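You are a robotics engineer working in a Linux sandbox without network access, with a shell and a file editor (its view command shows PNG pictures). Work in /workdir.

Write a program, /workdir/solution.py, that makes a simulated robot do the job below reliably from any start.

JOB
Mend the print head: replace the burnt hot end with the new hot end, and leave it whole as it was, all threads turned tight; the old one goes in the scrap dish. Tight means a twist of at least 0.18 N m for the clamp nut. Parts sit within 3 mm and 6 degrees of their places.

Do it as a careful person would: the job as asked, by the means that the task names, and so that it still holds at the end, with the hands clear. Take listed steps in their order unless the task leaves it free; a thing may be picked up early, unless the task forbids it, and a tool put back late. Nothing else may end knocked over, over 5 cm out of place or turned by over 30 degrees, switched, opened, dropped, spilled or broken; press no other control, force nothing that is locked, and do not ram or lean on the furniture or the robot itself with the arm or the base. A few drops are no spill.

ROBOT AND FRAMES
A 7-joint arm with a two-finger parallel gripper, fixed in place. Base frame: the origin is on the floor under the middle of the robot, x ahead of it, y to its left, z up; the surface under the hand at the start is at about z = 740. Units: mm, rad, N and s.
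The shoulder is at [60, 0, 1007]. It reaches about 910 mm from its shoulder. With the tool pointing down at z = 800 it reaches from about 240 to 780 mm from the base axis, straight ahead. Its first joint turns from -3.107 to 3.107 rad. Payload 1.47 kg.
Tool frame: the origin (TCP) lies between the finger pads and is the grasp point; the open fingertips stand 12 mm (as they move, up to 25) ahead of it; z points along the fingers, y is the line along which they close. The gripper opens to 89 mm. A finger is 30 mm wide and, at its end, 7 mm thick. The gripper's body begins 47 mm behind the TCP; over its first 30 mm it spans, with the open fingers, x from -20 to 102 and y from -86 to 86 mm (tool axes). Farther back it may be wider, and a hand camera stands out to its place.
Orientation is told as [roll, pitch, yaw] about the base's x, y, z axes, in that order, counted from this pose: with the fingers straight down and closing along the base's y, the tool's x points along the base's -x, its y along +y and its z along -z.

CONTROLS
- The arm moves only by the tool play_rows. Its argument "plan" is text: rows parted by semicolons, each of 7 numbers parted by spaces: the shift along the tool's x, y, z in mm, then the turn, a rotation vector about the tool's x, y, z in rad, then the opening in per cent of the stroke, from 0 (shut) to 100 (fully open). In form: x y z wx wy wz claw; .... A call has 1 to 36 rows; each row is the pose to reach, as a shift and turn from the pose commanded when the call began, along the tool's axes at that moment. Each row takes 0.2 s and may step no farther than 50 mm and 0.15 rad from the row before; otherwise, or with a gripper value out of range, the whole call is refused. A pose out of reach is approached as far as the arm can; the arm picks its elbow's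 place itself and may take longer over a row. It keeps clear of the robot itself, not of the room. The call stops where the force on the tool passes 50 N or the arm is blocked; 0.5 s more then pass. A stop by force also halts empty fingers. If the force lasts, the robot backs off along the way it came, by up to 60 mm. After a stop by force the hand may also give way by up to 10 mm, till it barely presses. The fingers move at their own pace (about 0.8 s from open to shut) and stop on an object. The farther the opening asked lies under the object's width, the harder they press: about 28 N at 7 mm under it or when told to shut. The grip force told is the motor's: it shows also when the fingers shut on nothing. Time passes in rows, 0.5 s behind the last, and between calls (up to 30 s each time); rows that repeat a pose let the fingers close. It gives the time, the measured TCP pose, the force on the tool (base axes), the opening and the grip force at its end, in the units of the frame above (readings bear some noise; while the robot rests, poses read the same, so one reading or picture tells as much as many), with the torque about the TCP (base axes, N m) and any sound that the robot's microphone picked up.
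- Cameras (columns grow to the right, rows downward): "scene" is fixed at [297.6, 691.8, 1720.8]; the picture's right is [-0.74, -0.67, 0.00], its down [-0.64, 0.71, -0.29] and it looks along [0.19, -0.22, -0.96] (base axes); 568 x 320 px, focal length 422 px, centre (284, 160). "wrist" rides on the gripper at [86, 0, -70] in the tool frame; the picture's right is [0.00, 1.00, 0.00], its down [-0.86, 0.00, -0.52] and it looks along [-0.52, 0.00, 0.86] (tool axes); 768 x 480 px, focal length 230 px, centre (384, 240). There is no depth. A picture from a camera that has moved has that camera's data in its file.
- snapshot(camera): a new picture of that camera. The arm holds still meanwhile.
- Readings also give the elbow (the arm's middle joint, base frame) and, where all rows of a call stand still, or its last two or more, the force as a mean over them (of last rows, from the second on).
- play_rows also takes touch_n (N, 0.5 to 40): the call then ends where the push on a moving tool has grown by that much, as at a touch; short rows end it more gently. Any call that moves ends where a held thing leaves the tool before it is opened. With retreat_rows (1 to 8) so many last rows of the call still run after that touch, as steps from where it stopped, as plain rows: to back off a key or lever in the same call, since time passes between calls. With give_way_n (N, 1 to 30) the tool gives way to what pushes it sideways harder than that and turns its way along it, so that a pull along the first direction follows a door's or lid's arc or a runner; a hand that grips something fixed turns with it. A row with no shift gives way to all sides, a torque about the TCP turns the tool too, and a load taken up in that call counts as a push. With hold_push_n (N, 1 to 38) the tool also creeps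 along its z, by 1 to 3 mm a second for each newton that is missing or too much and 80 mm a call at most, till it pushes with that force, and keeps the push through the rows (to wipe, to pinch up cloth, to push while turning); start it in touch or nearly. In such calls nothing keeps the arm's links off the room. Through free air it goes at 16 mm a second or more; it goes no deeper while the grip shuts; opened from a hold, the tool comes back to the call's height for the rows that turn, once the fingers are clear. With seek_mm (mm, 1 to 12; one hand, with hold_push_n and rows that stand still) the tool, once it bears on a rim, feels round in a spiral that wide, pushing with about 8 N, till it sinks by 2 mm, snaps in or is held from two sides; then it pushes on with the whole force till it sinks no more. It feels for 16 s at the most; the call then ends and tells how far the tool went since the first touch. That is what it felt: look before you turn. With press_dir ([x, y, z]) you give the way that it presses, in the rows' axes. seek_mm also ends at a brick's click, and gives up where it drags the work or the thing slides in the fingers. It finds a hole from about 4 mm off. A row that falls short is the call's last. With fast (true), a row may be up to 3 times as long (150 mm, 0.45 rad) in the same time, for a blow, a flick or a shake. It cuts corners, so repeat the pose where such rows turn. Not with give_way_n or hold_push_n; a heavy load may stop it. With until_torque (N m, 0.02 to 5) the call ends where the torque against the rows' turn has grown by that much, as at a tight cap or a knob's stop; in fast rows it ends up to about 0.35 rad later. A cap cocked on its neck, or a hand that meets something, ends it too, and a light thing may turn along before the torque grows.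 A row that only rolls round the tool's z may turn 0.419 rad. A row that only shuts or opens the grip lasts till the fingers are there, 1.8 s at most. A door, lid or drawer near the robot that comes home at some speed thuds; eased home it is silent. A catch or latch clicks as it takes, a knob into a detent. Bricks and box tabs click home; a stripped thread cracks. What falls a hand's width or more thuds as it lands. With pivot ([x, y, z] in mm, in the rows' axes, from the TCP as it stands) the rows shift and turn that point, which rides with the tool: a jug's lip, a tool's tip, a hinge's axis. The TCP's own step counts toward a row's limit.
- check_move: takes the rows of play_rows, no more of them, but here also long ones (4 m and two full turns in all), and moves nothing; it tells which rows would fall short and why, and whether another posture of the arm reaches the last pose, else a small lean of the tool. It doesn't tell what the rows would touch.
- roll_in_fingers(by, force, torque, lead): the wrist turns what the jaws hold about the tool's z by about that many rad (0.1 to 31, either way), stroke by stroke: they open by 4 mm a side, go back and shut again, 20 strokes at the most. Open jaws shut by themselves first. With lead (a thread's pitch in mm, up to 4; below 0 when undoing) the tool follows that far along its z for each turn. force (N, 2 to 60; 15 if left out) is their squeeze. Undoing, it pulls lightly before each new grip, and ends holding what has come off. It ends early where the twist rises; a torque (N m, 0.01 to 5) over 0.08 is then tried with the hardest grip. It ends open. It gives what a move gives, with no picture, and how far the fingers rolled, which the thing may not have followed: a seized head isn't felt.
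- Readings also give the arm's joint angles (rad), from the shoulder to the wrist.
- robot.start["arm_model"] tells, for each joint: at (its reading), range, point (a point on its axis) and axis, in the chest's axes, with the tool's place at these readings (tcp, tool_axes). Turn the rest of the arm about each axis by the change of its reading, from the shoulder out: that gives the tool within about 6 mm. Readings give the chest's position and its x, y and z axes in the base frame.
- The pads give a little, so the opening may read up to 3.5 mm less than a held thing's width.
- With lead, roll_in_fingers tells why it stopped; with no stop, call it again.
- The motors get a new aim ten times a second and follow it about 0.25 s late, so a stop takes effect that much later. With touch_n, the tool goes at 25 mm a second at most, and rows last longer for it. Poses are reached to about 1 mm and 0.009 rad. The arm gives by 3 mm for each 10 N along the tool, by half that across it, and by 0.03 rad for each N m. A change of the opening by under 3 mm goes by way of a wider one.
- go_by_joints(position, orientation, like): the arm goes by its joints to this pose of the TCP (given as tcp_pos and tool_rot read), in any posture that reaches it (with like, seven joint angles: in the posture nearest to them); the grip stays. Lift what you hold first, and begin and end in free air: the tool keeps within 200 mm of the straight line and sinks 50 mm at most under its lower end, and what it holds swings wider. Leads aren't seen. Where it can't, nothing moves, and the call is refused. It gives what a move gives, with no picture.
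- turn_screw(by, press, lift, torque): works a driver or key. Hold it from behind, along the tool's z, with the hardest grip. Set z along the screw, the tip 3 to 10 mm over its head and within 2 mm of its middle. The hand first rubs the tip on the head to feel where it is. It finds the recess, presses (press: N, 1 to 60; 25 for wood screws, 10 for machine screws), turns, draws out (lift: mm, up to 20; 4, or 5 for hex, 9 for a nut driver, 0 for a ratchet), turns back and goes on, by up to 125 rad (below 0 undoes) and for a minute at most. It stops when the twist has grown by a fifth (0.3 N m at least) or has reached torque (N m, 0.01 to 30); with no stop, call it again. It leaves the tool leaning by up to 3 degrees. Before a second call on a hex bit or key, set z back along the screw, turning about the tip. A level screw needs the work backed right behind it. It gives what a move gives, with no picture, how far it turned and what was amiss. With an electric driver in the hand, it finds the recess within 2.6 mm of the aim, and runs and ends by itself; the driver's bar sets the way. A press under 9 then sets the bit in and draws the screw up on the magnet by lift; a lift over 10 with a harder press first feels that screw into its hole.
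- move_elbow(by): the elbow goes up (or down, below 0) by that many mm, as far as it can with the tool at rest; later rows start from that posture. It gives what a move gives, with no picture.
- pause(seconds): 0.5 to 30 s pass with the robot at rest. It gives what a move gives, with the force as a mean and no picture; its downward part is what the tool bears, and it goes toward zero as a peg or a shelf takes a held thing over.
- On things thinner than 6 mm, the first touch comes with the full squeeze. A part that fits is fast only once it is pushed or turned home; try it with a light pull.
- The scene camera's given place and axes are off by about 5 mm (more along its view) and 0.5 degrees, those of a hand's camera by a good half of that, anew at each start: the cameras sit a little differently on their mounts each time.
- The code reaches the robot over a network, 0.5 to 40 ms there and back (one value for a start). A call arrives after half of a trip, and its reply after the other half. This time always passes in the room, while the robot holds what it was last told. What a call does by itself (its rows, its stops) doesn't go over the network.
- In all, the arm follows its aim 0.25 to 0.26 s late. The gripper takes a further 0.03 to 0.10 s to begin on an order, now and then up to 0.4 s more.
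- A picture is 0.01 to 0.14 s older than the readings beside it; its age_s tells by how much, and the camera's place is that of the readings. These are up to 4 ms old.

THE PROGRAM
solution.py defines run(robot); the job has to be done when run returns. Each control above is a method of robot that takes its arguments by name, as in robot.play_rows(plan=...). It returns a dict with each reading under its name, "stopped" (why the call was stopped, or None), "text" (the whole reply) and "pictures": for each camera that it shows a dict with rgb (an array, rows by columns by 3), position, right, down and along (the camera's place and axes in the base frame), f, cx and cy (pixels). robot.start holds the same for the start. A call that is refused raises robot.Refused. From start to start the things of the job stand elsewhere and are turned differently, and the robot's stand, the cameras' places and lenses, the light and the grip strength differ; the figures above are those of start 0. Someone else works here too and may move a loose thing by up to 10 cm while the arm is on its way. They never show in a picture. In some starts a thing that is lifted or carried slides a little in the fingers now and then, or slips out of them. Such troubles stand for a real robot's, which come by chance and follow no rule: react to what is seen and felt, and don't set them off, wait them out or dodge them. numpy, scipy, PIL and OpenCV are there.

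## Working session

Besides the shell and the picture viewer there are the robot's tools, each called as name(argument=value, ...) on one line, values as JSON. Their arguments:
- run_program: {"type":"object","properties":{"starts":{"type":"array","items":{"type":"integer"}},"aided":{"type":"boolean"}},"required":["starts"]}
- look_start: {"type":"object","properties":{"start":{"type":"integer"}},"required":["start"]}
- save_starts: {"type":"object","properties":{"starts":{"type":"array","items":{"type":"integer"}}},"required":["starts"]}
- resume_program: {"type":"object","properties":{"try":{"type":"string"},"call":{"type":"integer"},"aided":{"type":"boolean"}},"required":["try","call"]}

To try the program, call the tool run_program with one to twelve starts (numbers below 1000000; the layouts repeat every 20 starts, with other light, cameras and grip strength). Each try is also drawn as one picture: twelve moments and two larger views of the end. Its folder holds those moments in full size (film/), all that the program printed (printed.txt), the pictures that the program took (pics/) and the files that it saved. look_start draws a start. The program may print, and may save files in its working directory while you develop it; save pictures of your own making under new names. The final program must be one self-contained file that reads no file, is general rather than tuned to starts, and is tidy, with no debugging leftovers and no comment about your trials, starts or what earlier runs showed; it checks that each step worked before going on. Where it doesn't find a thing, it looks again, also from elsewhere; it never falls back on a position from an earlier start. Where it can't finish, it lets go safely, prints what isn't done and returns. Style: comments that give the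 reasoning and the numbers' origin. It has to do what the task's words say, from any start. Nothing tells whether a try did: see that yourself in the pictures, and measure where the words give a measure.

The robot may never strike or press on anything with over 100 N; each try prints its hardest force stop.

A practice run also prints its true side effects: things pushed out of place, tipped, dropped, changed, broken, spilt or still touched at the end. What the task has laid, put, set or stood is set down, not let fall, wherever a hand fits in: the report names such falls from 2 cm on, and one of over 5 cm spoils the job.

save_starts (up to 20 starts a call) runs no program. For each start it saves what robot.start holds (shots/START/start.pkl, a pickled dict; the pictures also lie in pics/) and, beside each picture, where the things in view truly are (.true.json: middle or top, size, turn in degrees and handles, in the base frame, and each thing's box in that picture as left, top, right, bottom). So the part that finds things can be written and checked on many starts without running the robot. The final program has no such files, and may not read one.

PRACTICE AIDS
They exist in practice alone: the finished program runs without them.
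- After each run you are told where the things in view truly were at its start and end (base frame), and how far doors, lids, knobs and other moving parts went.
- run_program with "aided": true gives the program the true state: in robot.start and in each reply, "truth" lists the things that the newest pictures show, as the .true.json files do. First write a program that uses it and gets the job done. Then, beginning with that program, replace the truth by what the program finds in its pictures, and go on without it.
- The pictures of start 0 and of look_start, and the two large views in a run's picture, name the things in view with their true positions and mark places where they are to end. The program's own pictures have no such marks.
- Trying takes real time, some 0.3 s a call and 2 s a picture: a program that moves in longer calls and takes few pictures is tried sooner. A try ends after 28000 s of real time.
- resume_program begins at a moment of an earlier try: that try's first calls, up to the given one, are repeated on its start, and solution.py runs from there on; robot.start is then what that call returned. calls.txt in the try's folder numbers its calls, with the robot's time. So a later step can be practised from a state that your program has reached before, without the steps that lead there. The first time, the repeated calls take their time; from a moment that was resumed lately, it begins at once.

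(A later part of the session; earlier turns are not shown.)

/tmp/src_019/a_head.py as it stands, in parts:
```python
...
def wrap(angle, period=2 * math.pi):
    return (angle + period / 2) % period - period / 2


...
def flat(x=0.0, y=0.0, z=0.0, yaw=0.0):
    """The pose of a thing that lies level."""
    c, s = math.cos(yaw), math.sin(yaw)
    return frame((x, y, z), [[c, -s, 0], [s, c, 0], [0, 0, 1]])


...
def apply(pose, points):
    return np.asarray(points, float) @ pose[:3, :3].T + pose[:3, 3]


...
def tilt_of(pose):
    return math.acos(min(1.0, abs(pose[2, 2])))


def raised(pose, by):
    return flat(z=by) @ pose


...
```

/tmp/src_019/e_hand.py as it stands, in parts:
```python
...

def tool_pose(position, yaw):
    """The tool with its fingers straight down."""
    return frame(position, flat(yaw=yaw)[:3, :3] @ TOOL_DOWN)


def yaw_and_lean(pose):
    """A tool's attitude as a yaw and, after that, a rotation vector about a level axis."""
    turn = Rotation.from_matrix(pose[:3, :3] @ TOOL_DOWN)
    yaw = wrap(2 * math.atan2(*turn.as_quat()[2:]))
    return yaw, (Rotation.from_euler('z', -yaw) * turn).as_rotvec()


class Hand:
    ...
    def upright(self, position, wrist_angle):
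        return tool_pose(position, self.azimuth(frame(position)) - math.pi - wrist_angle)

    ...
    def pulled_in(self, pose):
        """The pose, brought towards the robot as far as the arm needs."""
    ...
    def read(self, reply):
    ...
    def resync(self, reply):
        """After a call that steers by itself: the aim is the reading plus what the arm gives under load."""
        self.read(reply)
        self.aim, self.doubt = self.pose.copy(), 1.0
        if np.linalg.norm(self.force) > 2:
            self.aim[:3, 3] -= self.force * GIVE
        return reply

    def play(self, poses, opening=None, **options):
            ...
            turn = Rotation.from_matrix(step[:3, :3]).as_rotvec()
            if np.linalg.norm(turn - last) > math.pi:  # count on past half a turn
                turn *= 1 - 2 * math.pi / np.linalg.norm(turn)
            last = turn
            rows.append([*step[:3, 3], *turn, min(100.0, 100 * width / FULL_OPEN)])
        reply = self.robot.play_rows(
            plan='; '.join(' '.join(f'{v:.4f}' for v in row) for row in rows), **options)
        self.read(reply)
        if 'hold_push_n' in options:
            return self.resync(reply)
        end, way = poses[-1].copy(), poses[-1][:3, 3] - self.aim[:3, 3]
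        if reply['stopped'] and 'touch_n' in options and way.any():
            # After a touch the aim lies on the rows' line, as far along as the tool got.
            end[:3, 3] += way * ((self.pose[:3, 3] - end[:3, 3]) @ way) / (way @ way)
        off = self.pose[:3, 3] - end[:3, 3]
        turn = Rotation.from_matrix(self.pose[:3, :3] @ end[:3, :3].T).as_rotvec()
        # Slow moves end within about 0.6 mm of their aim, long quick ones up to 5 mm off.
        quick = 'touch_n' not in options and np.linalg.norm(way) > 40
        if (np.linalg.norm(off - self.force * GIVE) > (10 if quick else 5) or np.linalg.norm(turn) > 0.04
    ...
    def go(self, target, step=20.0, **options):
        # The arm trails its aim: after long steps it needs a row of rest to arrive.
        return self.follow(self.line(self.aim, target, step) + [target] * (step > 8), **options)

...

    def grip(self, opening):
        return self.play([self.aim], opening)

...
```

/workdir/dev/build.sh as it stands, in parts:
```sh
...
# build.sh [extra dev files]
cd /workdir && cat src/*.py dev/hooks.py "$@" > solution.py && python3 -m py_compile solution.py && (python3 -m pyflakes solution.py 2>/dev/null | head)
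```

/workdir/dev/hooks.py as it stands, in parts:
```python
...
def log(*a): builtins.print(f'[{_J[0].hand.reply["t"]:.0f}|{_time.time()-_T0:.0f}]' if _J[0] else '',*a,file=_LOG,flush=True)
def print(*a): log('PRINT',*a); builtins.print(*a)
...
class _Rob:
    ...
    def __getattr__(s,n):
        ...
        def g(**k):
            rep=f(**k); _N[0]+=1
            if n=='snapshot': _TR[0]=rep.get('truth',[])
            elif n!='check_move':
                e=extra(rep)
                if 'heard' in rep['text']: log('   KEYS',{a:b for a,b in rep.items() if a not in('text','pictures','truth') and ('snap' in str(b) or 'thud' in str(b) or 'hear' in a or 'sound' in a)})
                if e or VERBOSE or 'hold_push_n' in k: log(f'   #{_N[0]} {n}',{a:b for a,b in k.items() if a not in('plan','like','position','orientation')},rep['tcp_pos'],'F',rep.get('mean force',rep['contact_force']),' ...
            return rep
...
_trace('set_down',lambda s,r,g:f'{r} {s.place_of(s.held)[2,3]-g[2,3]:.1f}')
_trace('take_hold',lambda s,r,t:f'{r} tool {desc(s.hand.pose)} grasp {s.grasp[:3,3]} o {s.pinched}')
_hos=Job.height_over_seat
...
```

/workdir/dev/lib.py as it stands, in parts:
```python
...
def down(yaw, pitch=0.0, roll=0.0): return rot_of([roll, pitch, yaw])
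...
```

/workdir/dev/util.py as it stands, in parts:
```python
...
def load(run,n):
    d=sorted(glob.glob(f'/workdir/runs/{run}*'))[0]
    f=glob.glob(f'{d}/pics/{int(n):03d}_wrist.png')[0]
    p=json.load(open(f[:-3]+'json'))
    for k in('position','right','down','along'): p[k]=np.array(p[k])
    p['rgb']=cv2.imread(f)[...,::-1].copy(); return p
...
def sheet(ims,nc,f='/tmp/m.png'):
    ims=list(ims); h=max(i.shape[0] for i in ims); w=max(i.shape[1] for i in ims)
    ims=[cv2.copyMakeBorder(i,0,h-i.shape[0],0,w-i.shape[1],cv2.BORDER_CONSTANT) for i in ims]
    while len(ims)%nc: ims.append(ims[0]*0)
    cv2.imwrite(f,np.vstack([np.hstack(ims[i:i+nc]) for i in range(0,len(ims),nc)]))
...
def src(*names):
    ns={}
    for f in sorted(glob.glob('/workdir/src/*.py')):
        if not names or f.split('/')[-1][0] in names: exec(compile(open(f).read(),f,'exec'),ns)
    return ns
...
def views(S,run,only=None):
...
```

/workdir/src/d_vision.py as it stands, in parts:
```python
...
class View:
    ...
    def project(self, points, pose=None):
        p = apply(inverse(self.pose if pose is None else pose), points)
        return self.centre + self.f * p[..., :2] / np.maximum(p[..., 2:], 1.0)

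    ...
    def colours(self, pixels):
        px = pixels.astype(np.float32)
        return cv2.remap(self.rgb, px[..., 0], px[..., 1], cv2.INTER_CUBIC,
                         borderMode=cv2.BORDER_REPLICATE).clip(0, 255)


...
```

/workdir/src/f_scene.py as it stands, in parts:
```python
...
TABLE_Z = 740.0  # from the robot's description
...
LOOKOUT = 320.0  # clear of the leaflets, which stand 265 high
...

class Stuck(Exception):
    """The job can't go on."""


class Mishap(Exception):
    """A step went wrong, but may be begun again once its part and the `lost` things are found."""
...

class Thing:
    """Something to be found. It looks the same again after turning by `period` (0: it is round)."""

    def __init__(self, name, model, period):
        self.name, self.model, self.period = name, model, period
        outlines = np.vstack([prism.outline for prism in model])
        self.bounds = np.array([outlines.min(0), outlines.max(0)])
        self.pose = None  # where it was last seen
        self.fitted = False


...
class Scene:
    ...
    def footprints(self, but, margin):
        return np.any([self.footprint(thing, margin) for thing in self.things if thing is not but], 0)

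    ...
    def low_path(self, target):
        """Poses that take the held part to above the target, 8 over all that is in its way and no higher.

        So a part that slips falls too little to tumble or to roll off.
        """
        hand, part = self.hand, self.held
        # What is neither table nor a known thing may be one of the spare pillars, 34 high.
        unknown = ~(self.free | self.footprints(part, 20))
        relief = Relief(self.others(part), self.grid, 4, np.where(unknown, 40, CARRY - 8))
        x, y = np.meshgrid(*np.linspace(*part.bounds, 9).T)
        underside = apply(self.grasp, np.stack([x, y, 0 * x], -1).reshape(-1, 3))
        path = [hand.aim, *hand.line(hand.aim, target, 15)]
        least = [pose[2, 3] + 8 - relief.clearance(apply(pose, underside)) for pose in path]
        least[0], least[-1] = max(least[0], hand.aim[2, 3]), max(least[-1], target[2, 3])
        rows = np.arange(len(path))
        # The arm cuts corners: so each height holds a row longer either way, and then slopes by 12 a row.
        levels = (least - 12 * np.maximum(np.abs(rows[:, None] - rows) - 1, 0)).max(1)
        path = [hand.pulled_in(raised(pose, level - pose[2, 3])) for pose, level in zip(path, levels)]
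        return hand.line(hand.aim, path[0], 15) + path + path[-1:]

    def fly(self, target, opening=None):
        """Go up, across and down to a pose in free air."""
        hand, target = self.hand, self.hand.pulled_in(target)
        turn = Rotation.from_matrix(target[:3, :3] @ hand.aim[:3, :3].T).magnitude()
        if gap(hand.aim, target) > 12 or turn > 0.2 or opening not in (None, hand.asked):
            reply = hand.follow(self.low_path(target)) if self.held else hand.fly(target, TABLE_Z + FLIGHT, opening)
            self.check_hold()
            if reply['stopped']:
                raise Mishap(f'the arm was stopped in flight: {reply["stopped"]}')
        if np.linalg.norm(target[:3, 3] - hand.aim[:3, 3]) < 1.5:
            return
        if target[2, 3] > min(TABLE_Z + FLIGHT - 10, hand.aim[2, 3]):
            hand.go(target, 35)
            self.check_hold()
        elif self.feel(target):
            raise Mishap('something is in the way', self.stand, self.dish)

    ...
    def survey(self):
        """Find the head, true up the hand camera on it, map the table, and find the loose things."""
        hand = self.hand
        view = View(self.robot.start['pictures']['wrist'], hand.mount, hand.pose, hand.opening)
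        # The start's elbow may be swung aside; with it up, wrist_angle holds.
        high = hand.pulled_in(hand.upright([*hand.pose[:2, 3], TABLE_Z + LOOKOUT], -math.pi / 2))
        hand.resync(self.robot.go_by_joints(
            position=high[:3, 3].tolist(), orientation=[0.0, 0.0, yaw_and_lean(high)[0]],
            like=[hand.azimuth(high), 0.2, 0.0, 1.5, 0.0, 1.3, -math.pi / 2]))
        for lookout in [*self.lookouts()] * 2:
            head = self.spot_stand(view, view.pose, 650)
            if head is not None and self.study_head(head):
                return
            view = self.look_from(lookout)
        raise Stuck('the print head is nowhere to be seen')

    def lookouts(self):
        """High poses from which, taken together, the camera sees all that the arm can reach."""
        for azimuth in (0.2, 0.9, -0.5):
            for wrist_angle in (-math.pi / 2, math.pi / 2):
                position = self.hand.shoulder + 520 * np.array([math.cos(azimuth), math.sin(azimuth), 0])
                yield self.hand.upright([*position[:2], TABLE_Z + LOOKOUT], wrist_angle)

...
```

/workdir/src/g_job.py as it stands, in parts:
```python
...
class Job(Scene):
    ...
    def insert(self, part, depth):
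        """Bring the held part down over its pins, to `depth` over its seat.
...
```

View /tmp/m.png

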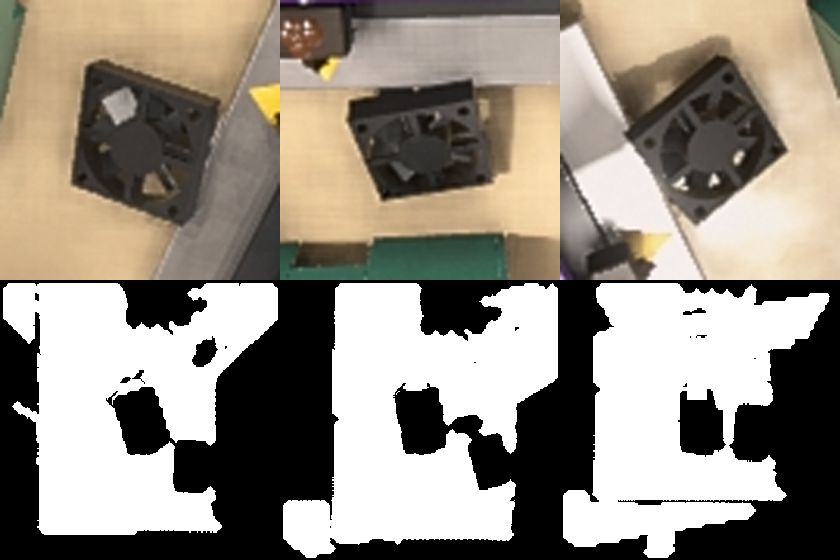

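```bash
cd /workdir && python3 - <<'E'
p='src/f_scene.py'; s=open(p).read()
a=s.index('class Stuck('); b=s.index('class Thing:')
exc=s[a:b]; s=s[:a]+s[b:]
s=s.replace("unknown = ~(self.free | self.footprints(part, 20))","unknown = ndimage.binary_opening(~(self.free | self.footprints(part, 20)), iterations=2)")
a=s.index("        # The start's elbow may be swung aside"); b=s.index("        for lookout in [*self.lookouts()] * 2:")
s=s[:a]+"        hand.elbow_up(TABLE_Z + LOOKOUT)\n"+s[b:]
s=s.replace('''        hand, target = self.hand, self.hand.pulled_in(target)
        turn =''','''        hand, target = self.hand, self.hand.pulled_in(target)
        if not self.held and hand.contorted():
            hand.elbow_up(TABLE_Z + LOOKOUT)
        turn =''')
open(p,'w').write(s)
p='src/e_hand.py'; s=open(p).read()
s=s.replace('def tool_pose(position, yaw):',exc+'def tool_pose(position, yaw):')
s=s.replace('''        if 'hold_push_n' in options:
            return self.resync(reply)
''','''        if 'out of reach' in reply['text']:  # the rows after that one were not played
            self.resync(reply)
            raise Mishap('the arm fell short of a pose')
        if 'hold_push_n' in options:
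            return self.resync(reply)
''')
s=s.replace('''    def grip(self, opening):''','''    def contorted(self):
        """Whether the arm has left its upright plane, though the tool points down."""
        _, _, upper_arm, _, forearm, _, _ = self.reply['joint angles']
        return tilt_of(self.pose) < 0.05 and max(abs(wrap(upper_arm)), abs(wrap(forearm))) > 0.7

    def elbow_up(self, level):
        """Rise to the level and take the plain posture, in which wrist_angle and slack hold true."""
        azimuth = self.azimuth(self.pose)
        # 450 out, the swing of a move by joints stays well clear of the leaflets.
        high = self.upright(apply(flat(*self.shoulder[:2], level, azimuth), [450, 0, 0]), -math.pi / 2)
        if self.pose[2, 3] < level - 50:
            self.go(self.pulled_in(raised(self.aim, level - 50 - self.pose[2, 3])), 30)
        self.resync(self.robot.go_by_joints(
            position=high[:3, 3].tolist(), orientation=[0.0, 0.0, yaw_and_lean(high)[0]],
            like=[azimuth, 0.2, 0.0, 1.5, 0.0, 1.3, -math.pi / 2]))

    def grip(self, opening):''')
open(p,'w').write(s)
p='dev/hooks.py'; s=open(p).read()
s=s.replace("o {s.pinched}')","o {s.pinched} q {s.hand.reply[\"joint angles\"]}')")
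s=s.replace("                if 'heard' in rep['text']: log('   KEYS',{a:b for a,b in rep.items() if a not in('text','pictures','truth') and ('snap' in str(b) or 'thud' in str(b) or 'hear' in a or 'sound' in a)})\n","")
open(p,'w').write(s)
E
python3 - <<'E'
import pickle,numpy as np
for i in range(20):
    s=pickle.load(open(f'/workdir/shots/{i}/start.pkl','rb')); print(i,s['tcp_pos'],np.round(s['tool_rot'],1),end=' | ')
E
cd /workdir; dev/build.sh
```

```text
0 [66.7, 488.8, 1064.0] [0. 0. 0.] | 1 [527.6, -10.9, 1039.7] [0. 0. 0.] | 2 [456.2, 64.6, 1049.3] [0. 0. 0.] | 3 [476.8, -235.2, 1048.1] [0. 0. 0.] | 4 [393.2, 125.4, 1063.0] [0. 0. 0.] | 5 [367.4, 135.0, 1008.2] [0. 0. 0.] | 6 [486.4, -187.8, 1036.0] [0. 0. 0.] | 7 [402.3, 228.9, 1079.6] [0. 0. 0.] | 8 [455.3, 203.6, 1044.7] [0. 0. 0.] | 9 [458.8, 273.1, 1003.1] [0. 0. 0.] | 10 [375.5, 266.9, 1081.7] [0. 0. 0.] | 11 [467.9, -217.2, 1052.7] [0. 0. 0.] | 12 [459.2, -60.0, 1062.3] [0. 0. 0.] | 13 [419.6, 175.0, 998.1] [0. 0. 0.] | 14 [246.0, 302.6, 991.6] [0. 0. 0.] | 15 [423.3, -187.5, 1020.1] [0. 0. 0.] | 16 [438.9, 251.0, 1019.7] [0. 0. 0.] | 17 [427.0, 3.9, 1006.6] [-0. -0.  0.] | 18 [417.2, 314.7, 1023.9] [0. 0. 0.] | 19 [416.0, -202.9, 1027.5] [0. 0. 0.] | 
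```

run_program(starts=[100,101,102,103,104,105,106,107,108,109,110,111], aided=false)

```text
start 100: the program ran to its end; ended at 741 s after 278 calls; force stops 0; side effects: none; picture: runs/021_start100/film.png
truly, at the start (base frame, mm): print head stand middle [444.0, 487.0, 765.0], turned -101.0 degrees; new hot end middle [647.0, 585.0, 747.0], turned -164.0 degrees; clamp bar middle [444.0, 487.0, 780.0], turned -101.0 degrees; cooling fan middle [444.0, 487.0, 785.0], turned -101.0 degrees; fan cowl middle [444.0, 487.0, 779.0], turned -101.0 degrees; burnt hot end middle [434.0, 489.0, 765.0], turned -101.0 degrees; dish top [494.0, 288.0, 744.0], turned -131.0 degrees; scrap dish middle [494.0, 288.0, 754.0], turned -131.0 degrees; print head leaflet middle [656.0, 219.0, 873.0], turned -136.0 degrees
truly, at the end (base frame, mm): print head stand middle [443.0, 487.0, 765.0], turned -101.0 degrees; new hot end middle [434.0, 489.0, 765.0], turned -101.0 degrees; clamp bar middle [444.0, 488.0, 780.0], turned -101.0 degrees; cooling fan middle [444.0, 488.0, 785.0], turned -101.0 degrees; fan cowl middle [443.0, 487.0, 779.0], turned -101.0 degrees; burnt hot end middle [496.0, 288.0, 751.0], turned -41.0 degrees; dish top [494.0, 288.0, 744.0], turned -131.0 degrees; scrap dish middle [494.0, 288.0, 754.0], turned -131.0 degrees; print head leaflet middle [656.0, 219.0, 873.0], turned -136.0 degrees; short spacer middle [675.0, 753.0, 745.0], turned -135.0 degrees; short spacer middle [711.0, 718.0, 745.0], turned -135.0 degrees; long spacer middle [746.0, 682.0, 751.0], turned -135.0 degrees; thumb nut middle [785.0, 643.0, 747.0], turned -135.0 degrees; pillar middle [711.0, 788.0, 757.0], turned -135.0 degrees; pillar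 middle [746.0, 753.0, 757.0], turned -135.0 degrees; pillar middle [781.0, 718.0, 757.0], turned -135.0 degrees
The new hot end is in, the head is whole and tight, and the burnt one is in the scrap dish.

start 101: the program ran to its end; ended at 698 s after 249 calls; force stops 0; side effects: none; picture: runs/021_start101/film.png
truly, at the start (base frame, mm): print head stand middle [527.0, 13.0, 765.0], turned -126.0 degrees; new hot end middle [529.0, 304.0, 747.0], turned -122.0 degrees; cooling fan middle [527.0, 13.0, 785.0], turned -126.0 degrees; fan cowl middle [527.0, 13.0, 779.0], turned -126.0 degrees; burnt hot end middle [519.0, 19.0, 765.0], turned -126.0 degrees; dish top [687.0, -32.0, 744.0], turned -87.0 degrees; scrap dish middle [687.0, -32.0, 754.0], turned -87.0 degrees; print head leaflet middle [855.0, 56.0, 873.0], turned -89.0 degrees
truly, at the end (base frame, mm): print head stand middle [526.0, 13.0, 765.0], turned -126.0 degrees; new hot end middle [518.0, 19.0, 765.0], turned -126.0 degrees; clamp bar middle [526.0, 12.0, 780.0], turned -126.0 degrees; cooling fan middle [526.0, 12.0, 785.0], turned -126.0 degrees; fan cowl middle [526.0, 13.0, 779.0], turned -126.0 degrees; burnt hot end middle [688.0, -32.0, 751.0], turned -177.0 degrees; dish top [687.0, -32.0, 744.0], turned -87.0 degrees; scrap dish middle [687.0, -32.0, 754.0], turned -87.0 degrees; print head leaflet middle [855.0, 56.0, 873.0], turned -89.0 degrees
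The new hot end is in, the head is whole and tight, and the burnt one is in the scrap dish.

start 102: the program ran to its end; ended at 624 s after 245 calls; force stops 0; side effects: none; picture: runs/021_start102/film.png
truly, at the start (base frame, mm): print head stand middle [602.0, -74.0, 765.0], turned -99.0 degrees; new hot end middle [536.0, 239.0, 747.0], turned 75.0 degrees; clamp bar middle [602.0, -74.0, 780.0], turned -99.0 degrees; cooling fan middle [602.0, -74.0, 785.0], turned -99.0 degrees; fan cowl middle [602.0, -74.0, 779.0], turned -99.0 degrees; burnt hot end middle [593.0, -72.0, 765.0], turned -99.0 degrees; dish top [791.0, -44.0, 744.0], turned -88.0 degrees
truly, at the end (base frame, mm): print head stand middle [601.0, -74.0, 765.0], turned -99.0 degrees; new hot end middle [592.0, -72.0, 765.0], turned -99.0 degrees; clamp bar middle [601.0, -73.0, 780.0], turned -99.0 degrees; cooling fan middle [601.0, -73.0, 785.0], turned -99.0 degrees; fan cowl middle [601.0, -74.0, 779.0], turned -98.0 degrees; burnt hot end middle [792.0, -42.0, 751.0], turned 2.0 degrees; dish top [791.0, -44.0, 744.0], turned -88.0 degrees; scrap dish middle [791.0, -44.0, 754.0], turned -88.0 degrees; print head leaflet middle [970.0, -7.0, 873.0], turned -91.0 degrees
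The new hot end is in, the head is whole and tight, and the burnt one is in the scrap dish.

start 103: the program ran to its end; ended at 707 s after 267 calls; force stops 0; side effects: none; picture: runs/021_start103/film.png
truly, at the start (base frame, mm): print head stand middle [636.0, 58.0, 765.0], turned -98.0 degrees; new hot end middle [464.0, -37.0, 747.0], turned -103.0 degrees; cooling fan middle [636.0, 58.0, 785.0], turned -98.0 degrees; fan cowl middle [636.0, 58.0, 779.0], turned -98.0 degrees; burnt hot end middle [626.0, 59.0, 765.0], turned -98.0 degrees; dish top [570.0, -187.0, 744.0], turned -102.0 degrees; short spacer middle [495.0, 360.0, 745.0], turned -90.0 degrees; pillar middle [495.0, 410.0, 757.0], turned -90.0 degrees; short spacer middle [545.0, 360.0, 745.0], turned -90.0 degrees; pillar middle [545.0, 410.0, 757.0], turned -90.0 degrees; long spacer middle [595.0, 360.0, 751.0], turned -90.0 degrees; pillar middle [595.0, 410.0, 757.0], turned -90.0 degrees; pillar middle [645.0, 410.0, 757.0], turned -90.0 degrees; thumb nut middle [650.0, 360.0, 747.0], turned -90.0 degrees; thumb nut middle [700.0, 405.0, 747.0], turned -90.0 degrees; gearbox base middle [565.0, 585.0, 773.0], turned -90.0 degrees
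truly, at the end (base frame, mm): print head stand middle [635.0, 57.0, 765.0], turned -98.0 degrees; new hot end middle [626.0, 59.0, 765.0], turned -98.0 degrees; clamp bar middle [635.0, 58.0, 780.0], turned -98.0 degrees; cooling fan middle [635.0, 58.0, 785.0], turned -98.0 degrees; fan cowl middle [635.0, 57.0, 779.0], turned -97.0 degrees; burnt hot end middle [572.0, -187.0, 751.0], turned -11.0 degrees; dish top [570.0, -187.0, 744.0], turned -102.0 degrees; print head leaflet middle [873.0, -35.0, 873.0], turned -91.0 degrees; scrap dish middle [570.0, -187.0, 754.0], turned -102.0 degrees; thumb nut middle [650.0, 360.0, 747.0], turned -90.0 degrees; long spacer middle [595.0, 360.0, 751.0], turned -90.0 degrees; pillar middle [645.0, 410.0, 757.0], turned -90.0 degrees; pillar middle [595.0, 410.0, 757.0], turned -90.0 degrees; thumb nut middle [700.0, 405.0, 747.0], turned -90.0 degrees; pillar middle [545.0, 410.0, 757.0], turned -90.0 degrees; pillar middle [495.0, 410.0, 757.0], turned -90.0 degrees
Trying again: the new hot end slipped out of the fingers.
The new hot end is in, the head is whole and tight, and the burnt one is in the scrap dish.

start 104: the program ran to its end; ended at 697 s after 258 calls; force stops 0; side effects: none; picture: runs/021_start104/film.png
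truly, at the start (base frame, mm): print head stand middle [463.0, 393.0, 765.0], turned -56.0 degrees; new hot end middle [507.0, 563.0, 747.0], turned 129.0 degrees; cooling fan middle [463.0, 393.0, 785.0], turned -56.0 degrees; fan cowl middle [463.0, 393.0, 779.0], turned -56.0 degrees; burnt hot end middle [455.0, 387.0, 765.0], turned -56.0 degrees; dish top [651.0, 273.0, 744.0], turned -70.0 degrees; scrap dish middle [651.0, 273.0, 754.0], turned -70.0 degrees
truly, at the end (base frame, mm): print head stand middle [463.0, 392.0, 765.0], turned -56.0 degrees; new hot end middle [455.0, 386.0, 765.0], turned -55.0 degrees; clamp bar middle [462.0, 391.0, 780.0], turned -56.0 degrees; cooling fan middle [462.0, 392.0, 785.0], turned -55.0 degrees; fan cowl middle [463.0, 392.0, 779.0], turned -55.0 degrees; burnt hot end middle [650.0, 272.0, 751.0], turned -161.0 degrees; dish top [651.0, 273.0, 744.0], turned -70.0 degrees; scrap dish middle [651.0, 273.0, 754.0], turned -70.0 degrees; print head leaflet middle [870.0, 370.0, 873.0], turned -87.0 degrees; short spacer middle [495.0, 760.0, 745.0], turned -90.0 degrees; short spacer middle [545.0, 760.0, 745.0], turned -90.0 degrees; long spacer middle [595.0, 760.0, 751.0], turned -90.0 degrees
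The new hot end is in, the head is whole and tight, and the burnt one is in the scrap dish.

start 105: the program ran to its end; ended at 666 s after 263 calls; force stops 0; side effects: none; picture: runs/021_start105/film.png
truly, at the start (base frame, mm): print head stand middle [719.0, 238.0, 765.0], turned -86.0 degrees; new hot end middle [625.0, 385.0, 747.0], turned -169.0 degrees; cooling fan middle [720.0, 238.0, 785.0], turned -86.0 degrees; fan cowl middle [719.0, 238.0, 779.0], turned -86.0 degrees; burnt hot end middle [710.0, 237.0, 765.0], turned -86.0 degrees; dish top [641.0, 9.0, 744.0], turned -74.0 degrees; scrap dish middle [641.0, 9.0, 754.0], turned -74.0 degrees
truly, at the end (base frame, mm): print head stand middle [719.0, 237.0, 765.0], turned -86.0 degrees; new hot end middle [710.0, 237.0, 765.0], turned -86.0 degrees; clamp bar middle [719.0, 237.0, 780.0], turned -87.0 degrees; cooling fan middle [719.0, 237.0, 785.0], turned -86.0 degrees; fan cowl middle [719.0, 237.0, 779.0], turned -86.0 degrees; burnt hot end middle [641.0, 10.0, 751.0], turned 16.0 degrees; dish top [641.0, 9.0, 744.0], turned -74.0 degrees; print head leaflet middle [917.0, 147.0, 873.0], turned -92.0 degrees; scrap dish middle [641.0, 9.0, 754.0], turned -74.0 degrees; thumb nut middle [700.0, 560.0, 747.0], turned -90.0 degrees; thumb nut middle [750.0, 605.0, 747.0], turned -90.0 degrees
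Trying again: the clamp bar slipped out of the fingers.
The new hot end is in, the head is whole and tight, and the burnt one is in the scrap dish.

start 106: the program ran to its end; ended at 672 s after 260 calls; force stops 0; side effects: none; picture: runs/021_start106/film.png
truly, at the start (base frame, mm): print head stand middle [573.0, 46.0, 765.0], turned -65.0 degrees; new hot end middle [726.0, 319.0, 747.0], turned 171.0 degrees; cooling fan middle [573.0, 46.0, 785.0], turned -65.0 degrees; fan cowl middle [573.0, 46.0, 779.0], turned -65.0 degrees; burnt hot end middle [564.0, 42.0, 765.0], turned -65.0 degrees; dish top [747.0, -16.0, 744.0], turned -103.0 degrees
truly, at the end (base frame, mm): print head stand middle [572.0, 46.0, 765.0], turned -64.0 degrees; new hot end middle [563.0, 42.0, 765.0], turned -64.0 degrees; clamp bar middle [572.0, 46.0, 780.0], turned -65.0 degrees; cooling fan middle [572.0, 46.0, 785.0], turned -64.0 degrees; fan cowl middle [572.0, 46.0, 779.0], turned -64.0 degrees; burnt hot end middle [748.0, -18.0, 751.0], turned 167.0 degrees; dish top [747.0, -16.0, 744.0], turned -103.0 degrees; scrap dish middle [747.0, -16.0, 754.0], turned -103.0 degrees; print head leaflet middle [968.0, 101.0, 873.0], turned -89.0 degrees
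The new hot end is in, the head is whole and tight, and the burnt one is in the scrap dish.

start 107: the program ran to its end; ended at 954 s after 332 calls; force stops 0; side effects: none; picture: runs/021_start107/film.png
truly, at the start (base frame, mm): print head stand middle [492.0, 137.0, 765.0], turned -72.0 degrees; new hot end middle [678.0, 94.0, 747.0], turned -160.0 degrees; cooling fan middle [493.0, 137.0, 785.0], turned -72.0 degrees; fan cowl middle [492.0, 137.0, 779.0], turned -72.0 degrees; burnt hot end middle [483.0, 134.0, 765.0], turned -72.0 degrees; dish top [578.0, -90.0, 744.0], turned -64.0 degrees; short spacer middle [495.0, 410.0, 745.0], turned -90.0 degrees; pillar middle [495.0, 460.0, 757.0], turned -90.0 degrees; short spacer middle [545.0, 410.0, 745.0], turned -90.0 degrees; pillar middle [545.0, 460.0, 757.0], turned -90.0 degrees; long spacer middle [595.0, 410.0, 751.0], turned -90.0 degrees; pillar middle [595.0, 460.0, 757.0], turned -90.0 degrees
truly, at the end (base frame, mm): print head stand middle [492.0, 137.0, 765.0], turned -72.0 degrees; new hot end middle [483.0, 134.0, 765.0], turned -72.0 degrees; clamp bar middle [492.0, 137.0, 780.0], turned -72.0 degrees; cooling fan middle [492.0, 137.0, 785.0], turned -72.0 degrees; clamp nut middle [479.0, 179.0, 787.0], turned -57.0 degrees; clamp nut middle [506.0, 95.0, 787.0], turned -60.0 degrees; fan cowl middle [407.0, 107.0, 768.0], turned -72.0 degrees; burnt hot end middle [577.0, -91.0, 751.0], turned 26.0 degrees; dish top [579.0, -90.0, 744.0], turned -64.0 degrees; short spacer middle [495.0, 410.0, 745.0], turned -90.0 degrees; short spacer middle [545.0, 410.0, 745.0], turned -90.0 degrees; scrap dish middle [579.0, -90.0, 754.0], turned -64.0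 degrees; pillar middle [495.0, 460.0, 757.0], turned -90.0 degrees; long spacer middle [595.0, 410.0, 751.0], turned -90.0 degrees; pillar middle [545.0, 460.0, 757.0], turned -90.0 degrees; pillar middle [595.0, 460.0, 757.0], turned -90.0 degrees
Trying again: the fan slipped out of the fingers.
Trying again: the cowl slipped out of the fingers.
Stopped: the cowl is nowhere to be seen. Not done: fit the cowl.

start 108: the program ran to its end; ended at 624 s after 246 calls; force stops 0; side effects: none; picture: runs/021_start108/film.png
truly, at the start (base frame, mm): print head stand middle [701.0, 105.0, 765.0], turned -126.0 degrees; new hot end middle [527.0, 67.0, 747.0], turned 137.0 degrees; cooling fan middle [701.0, 105.0, 785.0], turned -126.0 degrees; fan cowl middle [701.0, 105.0, 779.0], turned -126.0 degrees; burnt hot end middle [694.0, 111.0, 765.0], turned -126.0 degrees; dish top [732.0, -105.0, 744.0], turned -103.0 degrees; short spacer middle [545.0, 410.0, 745.0], turned -90.0 degrees; pillar middle [545.0, 460.0, 757.0], turned -90.0 degrees; short spacer middle [595.0, 410.0, 745.0], turned -90.0 degrees; pillar middle [595.0, 460.0, 757.0], turned -90.0 degrees; long spacer middle [645.0, 410.0, 751.0], turned -90.0 degrees; pillar middle [645.0, 460.0, 757.0], turned -90.0 degrees; thumb nut middle [700.0, 410.0, 747.0], turned -90.0 degrees
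truly, at the end (base frame, mm): print head stand middle [701.0, 105.0, 765.0], turned -126.0 degrees; new hot end middle [693.0, 111.0, 765.0], turned -126.0 degrees; clamp bar middle [700.0, 105.0, 780.0], turned -126.0 degrees; cooling fan middle [701.0, 105.0, 785.0], turned -127.0 degrees; fan cowl middle [701.0, 105.0, 779.0], turned -126.0 degrees; burnt hot end middle [733.0, -106.0, 751.0], turned 167.0 degrees; dish top [732.0, -105.0, 744.0], turned -103.0 degrees; print head leaflet middle [920.0, 33.0, 873.0], turned -90.0 degrees; scrap dish middle [732.0, -105.0, 754.0], turned -103.0 degrees; thumb nut middle [700.0, 410.0, 747.0], turned -90.0 degrees; long spacer middle [645.0, 410.0, 751.0], turned -90.0 degrees; short spacer middle [595.0, 410.0, 745.0], turned -90.0 degrees; short spacer middle [545.0, 410.0, 745.0], turned -90.0 degrees; pillar middle [695.0, 460.0, 757.0], turned -90.0 degrees; thumb nut middle [750.0, 455.0, 747.0], turned -90.0 degrees; pillar middle [645.0, 460.0, 757.0], turned -90.0 degrees
The new hot end is in, the head is whole and tight, and the burnt one is in the scrap dish.

start 109: the program ran to its end; ended at 670 s after 256 calls; force stops 0; side effects: none; picture: runs/021_start109/film.png
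truly, at the start (base frame, mm): print head stand middle [540.0, 53.0, 765.0], turned -65.0 degrees; new hot end middle [564.0, 229.0, 747.0], turned -155.0 degrees; cooling fan middle [540.0, 53.0, 785.0], turned -65.0 degrees; fan cowl middle [540.0, 53.0, 779.0], turned -65.0 degrees; burnt hot end middle [532.0, 49.0, 765.0], turned -65.0 degrees; dish top [605.0, -136.0, 744.0], turned -92.0 degrees; scrap dish middle [605.0, -136.0, 754.0], turned -92.0 degrees; print head leaflet middle [852.0, 2.0, 873.0], turned -89.0 degrees
truly, at the end (base frame, mm): print head stand middle [540.0, 53.0, 765.0], turned -65.0 degrees; new hot end middle [532.0, 49.0, 765.0], turned -65.0 degrees; clamp bar middle [540.0, 53.0, 780.0], turned -65.0 degrees; cooling fan middle [540.0, 53.0, 785.0], turned -64.0 degrees; fan cowl middle [540.0, 53.0, 779.0], turned -65.0 degrees; burnt hot end middle [605.0, -137.0, 751.0], turned 178.0 degrees; dish top [605.0, -136.0, 744.0], turned -92.0 degrees; scrap dish middle [605.0, -136.0, 754.0], turned -92.0 degrees; print head leaflet middle [852.0, 2.0, 873.0], turned -89.0 degrees; short spacer middle [545.0, 410.0, 745.0], turned -90.0 degrees; long spacer middle [595.0, 410.0, 751.0], turned -90.0 degrees; short spacer middle [495.0, 410.0, 745.0], turned -90.0 degrees; thumb nut middle [650.0, 410.0, 747.0], turned -90.0 degrees; pillar middle [545.0, 460.0, 757.0], turned -90.0 degrees; pillar middle [495.0, 460.0, 757.0], turned -90.0 degrees
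The new hot end is in, the head is whole and tight, and the burnt one is in the scrap dish.

start 110: the program ran to its end; ended at 817 s after 275 calls; force stops 0; side effects: none; picture: runs/021_start110/film.png
truly, at the start (base frame, mm): print head stand middle [570.0, 192.0, 765.0], turned -73.0 degrees; new hot end middle [768.0, 405.0, 747.0], turned -34.0 degrees; cooling fan middle [570.0, 192.0, 785.0], turned -73.0 degrees; fan cowl middle [570.0, 192.0, 779.0], turned -73.0 degrees; burnt hot end middle [561.0, 189.0, 765.0], turned -73.0 degrees; dish top [724.0, 49.0, 744.0], turned -93.0 degrees; scrap dish middle [724.0, 49.0, 754.0], turned -93.0 degrees
truly, at the end (base frame, mm): print head stand middle [569.0, 191.0, 765.0], turned -73.0 degrees; new hot end middle [560.0, 189.0, 765.0], turned -73.0 degrees; clamp bar middle [569.0, 191.0, 780.0], turned -73.0 degrees; cooling fan middle [569.0, 190.0, 785.0], turned -73.0 degrees; fan cowl middle [569.0, 191.0, 779.0], turned -73.0 degrees; burnt hot end middle [725.0, 49.0, 751.0], turned 177.0 degrees; dish top [724.0, 49.0, 744.0], turned -93.0 degrees; scrap dish middle [724.0, 49.0, 754.0], turned -93.0 degrees; print head leaflet middle [905.0, 103.0, 873.0], turned -90.0 degrees; short spacer middle [545.0, 510.0, 745.0], turned -90.0 degrees; short spacer middle [595.0, 510.0, 745.0], turned -90.0 degrees; long spacer middle [645.0, 510.0, 751.0], turned -90.0 degrees; thumb nut middle [700.0, 510.0, 747.0], turned -90.0 degrees; pillar middle [545.0, 560.0, 757.0], turned -90.0 degrees; pillar middle [595.0, 560.0, 757.0], turned -90.0 degrees; pillar middle [645.0, 560.0, 757.0], turned -90.0 degrees
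The new hot end is in, the head is whole and tight, and the burnt one is in the scrap dish.

start 111: the program ran to its end; ended at 686 s after 245 calls; force stops 0; side effects: none; picture: runs/021_start111/film.png
truly, at the start (base frame, mm): print head stand middle [475.0, 117.0, 765.0], turned -80.0 degrees; new hot end middle [622.0, 103.0, 747.0], turned -86.0 degrees; clamp bar middle [475.0, 117.0, 780.0], turned -80.0 degrees; cooling fan middle [475.0, 117.0, 785.0], turned -80.0 degrees; fan cowl middle [475.0, 117.0, 779.0], turned -80.0 degrees; burnt hot end middle [465.0, 115.0, 765.0], turned -80.0 degrees; dish top [685.0, -12.0, 744.0], turned -75.0 degrees; short spacer middle [495.0, 410.0, 745.0], turned -90.0 degrees; pillar middle [495.0, 460.0, 757.0], turned -90.0 degrees
truly, at the end (base frame, mm): print head stand middle [474.0, 116.0, 765.0], turned -80.0 degrees; new hot end middle [465.0, 115.0, 765.0], turned -80.0 degrees; clamp bar middle [474.0, 116.0, 780.0], turned -80.0 degrees; cooling fan middle [474.0, 117.0, 785.0], turned -80.0 degrees; fan cowl middle [474.0, 116.0, 779.0], turned -80.0 degrees; burnt hot end middle [685.0, -11.0, 751.0], turned -165.0 degrees; dish top [685.0, -12.0, 744.0], turned -75.0 degrees; scrap dish middle [685.0, -12.0, 754.0], turned -75.0 degrees; print head leaflet middle [877.0, -46.0, 873.0], turned -91.0 degrees
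The new hot end is in, the head is whole and tight, and the burnt one is in the scrap dish.
```

```bash
cd /workdir && for s in 103 105 107; do echo == $s; grep -B4 -A3 -E "Trying" runs/021_start$s/log.txt | grep -vE "pic[0-9]|best_match" | cut -c1-200; done; grep -h take_hold runs/021_*/log.txt | sed 's/.* q //' | python3 -c "
import sys,numpy as np
q=np.array([eval(l) for l in sys.stdin]); print(q.min(0),q.max(0))"; grep -c look_round runs/021_*/log.txt; grep -h "over seat" runs/021_*/log.txt | wc -l; grep -h "hold_push" runs/021_*/log.txt | cut -c1-250 | head -4
```

```text
== 103
[318|344]   -> take_hold new hot end True tool [473.1 -39.7 772.7] y-13.1 t179.9 grasp [ 0.05  0.36 32.7 ] o 30.0 q [0.058, 0.197, -0.147, 2.454, 0.063, 0.494, 0.087]
[318|344] #133 insert new hot end
[318|346]    #134 play_rows {} [489.7, -28.6, 821.8] F [0.2, 0.5, 0.7] o 17.7 q7 0.131 stopped in row 7: the held thing left the tool; the commanded pose is now the measured one
[320|346] PRINT Trying again: the new hot end slipped out of the fingers.
[320|346] #134 look_round new hot end
[332|365]   -> look_round new hot end True fitted False [470.19 -45.41 740.  ] y-98.9 t0.0 stand [635.09  57.83 740.  ] y-97.6 t0.0
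== 105
[256|271]   -> take_hold clamp bar True tool [719.2 237.  798.6] y93.6 t179.8 grasp [-0.11 -0.21 26.6 ] o 45.7 q [0.199, 1.054, 0.293, 0.944, -0.278, 1.173, -1.176]
[256|273]    #96 play_rows {} [718.7, 236.3, 823.2] F [0.2, -0.4, -0.4] o 33.3 q7 -1.182 stopped in row 5: the held thing left the tool; the commanded pose is now the measured one
[258|273] PRINT Trying again: the clamp bar slipped out of the fingers.
[258|273] #96 look_round clamp bar
[269|282]   -> spot_stand [719.24 237.24 740.  ] y-86.2 t0.0
[269|282]   -> spot_stand [718.91 237.15 740.  ] y-86.2 t0.0
== 107
[662|623]   -> take_hold fan True tool [610.8 178.  765.9] y107.9 t179.8 grasp [ 0.34  0.01 25.9 ] o 40.5 q [0.101, 0.644, 0.241, 1.768, -0.215, 0.754, -1.431]
[662|623] #215 insert fan
[662|625]    #216 play_rows {} [502.5, 138.0, 828.4] F [1.2, 0.0, -0.5] o 28.3 q7 -1.531 stopped in row 15: the held thing left the tool; the commanded pose is now the measured one
[666|625] PRINT Trying again: the fan slipped out of the fingers.
[666|625] #216 look_round fan
[676|636]   -> look_round fan True fitted False [590.53 167.38 740.  ] y-69.4 t0.0 stand [492.12 137.23 740.  ] y-72.2 t0.0
--
[714|665]   -> take_hold cowl True tool [349.1  84.3 778.3] y106.6 t179.8 grasp [ 0.71 -0.06 38.3 ] o 55.4 q [-0.278, -0.161, 0.613, 2.845, 0.211, 0.436, -1.723]
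[714|665] #246 insert cowl
[714|669]    #247 play_rows {} [484.9, 131.6, 840.6] F [-0.3, 0.1, -0.2] o 44.3 q7 -1.484 stopped in row 16: the held thing left the tool; the commanded pose is now the measured one
[718|669] PRINT Trying again: the cowl slipped out of the fingers.
[718|669] #247 look_round cowl
[728|684]   -> look_round cowl True fitted False [400.22 104.89 747.64] y-71.8 t17.9 stand [492.17 137.16 740.  ] y-72.2 t0.0
[-0.59  -0.161 -0.607  0.717 -0.611  0.374 -2.3  ] [1.103 1.358 0.651 2.845 0.389 1.309 2.697]
runs/021_start100/log.txt:2
runs/021_start101/log.txt:2
runs/021_start102/log.txt:0
runs/021_start103/log.txt:2
runs/021_start104/log.txt:0
runs/021_start105/log.txt:2
runs/021_start106/log.txt:0
runs/021_start107/log.txt:18
runs/021_start108/log.txt:0
runs/021_start109/log.txt:0
runs/021_start110/log.txt:0
runs/021_start111/log.txt:0
89
[347|357]    #148 play_rows {'hold_push_n': 12, 'give_way_n': 2} [718.6, 237.4, 792.6] F [-1.98, -0.38, 9.42] o 29.7 q7 0.326 
[589|593]    #223 play_rows {'hold_push_n': 12, 'give_way_n': 2} [700.2, 104.0, 805.9] F [-2.32, -0.29, 8.38] o 40.0 q7 -0.731 
[781|742]    #252 play_rows {'hold_push_n': 10, 'seek_mm': 3} [568.6, 191.7, 806.7] F [-0.31, 0.0, 6.82] o 39.9 q7 -1.44 the tool went since the first touch: [-1.4, -3.1, -8.0] | stopped in row 3: it sank and bears again, or is held from two sides; t
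```

```bash
cd /workdir && awk '/cowl slipped/{f=1} f' runs/021_start107/log.txt | cut -c1-200 | head -30; python3 - <<'E'
import sys; sys.path.insert(0,'/workdir/dev')
from util import *
S=src(); ims=[]
def crop(v,p,box=45,s=4):
    c=v.project(np.array(p,float)).astype(int); lo=(c-box).clip(0)
    return cv2.resize(v.rgb[lo[1]:lo[1]+2*box,lo[0]:lo[0]+2*box,::-1].astype(np.uint8),(280,280),interpolation=cv2.INTER_CUBIC)
V=views(S,'021_start107'); ns=[n for n,v in V.items() if n>247][:8]; print(ns)
for n in ns: ims.append(crop(V[n],[405,106,765],150))
sheet(ims,4)
E
```

```text
[718|669] PRINT Trying again: the cowl slipped out of the fingers.
[718|669] #247 look_round cowl
[728|684]   -> best_match cowl [400.22 104.89 747.64] y-71.8 t17.9 (0.5180180180180181, 444) 
[728|684]   -> look_round cowl True fitted False [400.22 104.89 747.64] y-71.8 t17.9 stand [492.17 137.16 740.  ] y-72.2 t0.0
[728|684] #253 put_on cowl
[741|690]   pic256 cowl [400.4  103.67 747.71] y-71.8 t17.9 d[ 1.22 -0.22  0.  ] ag 0.39/120 REJECTED 
[741|690] #256 look_round cowl
[751|698]   -> spot_stand None
[751|698]   -> spot_stand [487.91 135.86 740.  ] y-72.3 t0.0
[751|699]   -> spot_stand None
[751|707]   -> best_match cowl None  
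[751|707]   -> look_round cowl False fitted False [400.22 104.89 747.64] y-71.8 t17.9 stand [491.91 137.17 740.  ] y-72.2 t0.0
[765|715]   -> best_match cowl [ 788.94 -111.39  740.  ] y-90.6 t0.0 (0.5137614678899083, 109) 
[765|715] #264 look_round cowl
[778|724]   -> spot_stand None
[778|725]   -> spot_stand None
[778|725]   -> spot_stand [492.62 137.59 740.  ] y-72.1 t0.0
[778|733]   -> best_match cowl [500.08 128.31 784.6 ] y-65.5 t28.1 (0.6923076923076923, 91) 
[778|733]   -> look_round cowl True fitted False [500.08 128.31 784.6 ] y-65.5 t28.1 stand [492.58 137.67 740.  ] y-72.1 t0.0
[791|738]   pic274 cowl [501.64 121.37 785.87] y-77.8 t28.1 d[ 7.05 -1.59  0.  ] ag 0.35/148 REJECTED 
[791|738] #274 look_round cowl
[809|756]   -> best_match cowl [396.39 103.46 746.12] y-72.0 t22.3 (0.5202702702702703, 444) 
[809|756]   -> look_round cowl True fitted False [396.39 103.46 746.12] y-72.0 t22.3 stand [491.93 137.09 740.  ] y-72.2 t0.0
[822|762]   pic286 cowl [395.93 104.8  746.14] y-72.2 t22.3 d[-1.42 -0.02 -0.  ] ag 0.39/120 REJECTED 
[822|762] #286 look_round cowl
[832|769]   -> spot_stand None
[832|769]   -> spot_stand None
[832|770]   -> spot_stand None
[832|778]   -> best_match cowl None  
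[832|778]   -> look_round cowl False fitted False [396.39 103.46 746.12] y-72.0 t22.3 stand [492.07 137.06 740.  ] y-72.2 t0.0
[249, 251, 253, 256, 258, 260, 262, 264]
```

View /tmp/m.png

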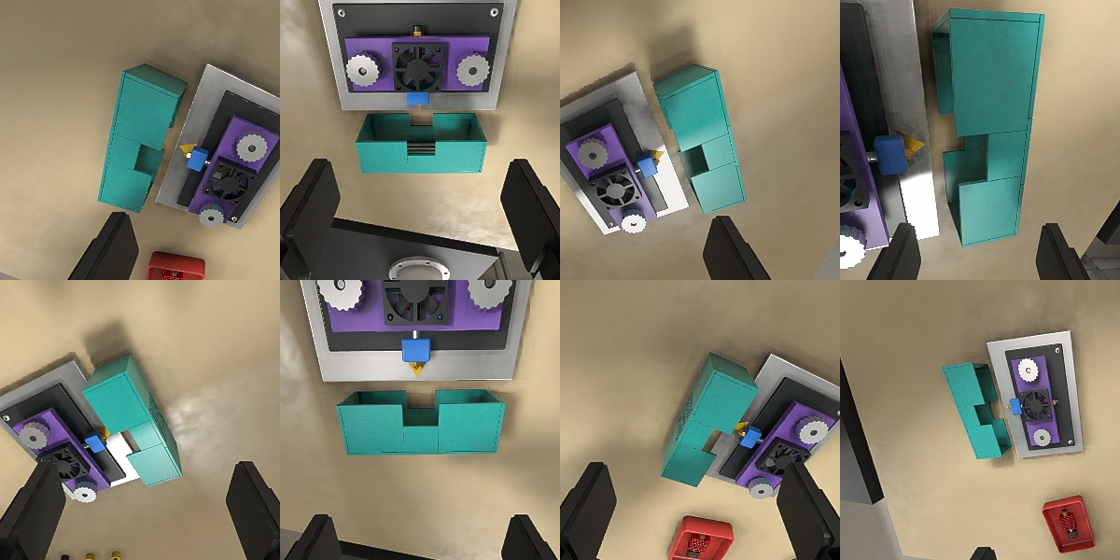

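```bash
cd /workdir && python3 - <<'E'
import sys; sys.path.insert(0,'/workdir/dev')
from util import *
S=src(); ims=[]
s=pickle.load(open('shots/0/start.pkl','rb')); print(np.round(s['arm_model']['range'],2).tolist())
class R: start=s
h=S['Hand'](R); print(h.arm_length,h.wrist_aside,h.wrist_behind)
def top(v,pose,z,hw,hh,sc):
    u,w=np.meshgrid(np.arange(-hw*sc,hw*sc+1)/sc,np.arange(hh*sc,-hh*sc-1,-1)/sc)
    im=v.colours(v.project(S['apply'](pose,np.stack([u,w,np.full_like(u,z)],-1))))[...,::-1].astype(np.uint8).copy()
    for x in range(-hw//10*10,hw+1,10):
        for y in range(-hh//10*10,hh+1,10): cv2.drawMarker(im,(int((x+hw)*sc),int((hh-y)*sc)),(0,255,0) if x or y else (0,0,255),cv2.MARKER_CROSS,4,1)
    return im
for run in ('021_start101','021_start108'):
    V=views(S,run)
    v=[v for v in V.values() if v.rec['ctx'][:1]==[('put_on','new hot end')]][0]; ims.append(top(v,v.rec['places']['new hot end']@S['flat'](0,-10,0,math.pi/2),13,46,26,5))
    v=[v for v in V.values() if v.rec['ctx'][:1]==[('put_on','cowl')]][0]; ims.append(top(v,v.rec['places']['cowl'],42,46,26,5))
sheet(ims,2)
E
```

```text
[[-3.05, 3.05], [-2.02, 2.06], [-3.05, 3.05], [-0.05, 3.16], [-3.05, 3.05], [-1.66, 3.11], [-3.05, 3.05]]
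648.7960228529777 76.00760352700775 246.80011000000002
```

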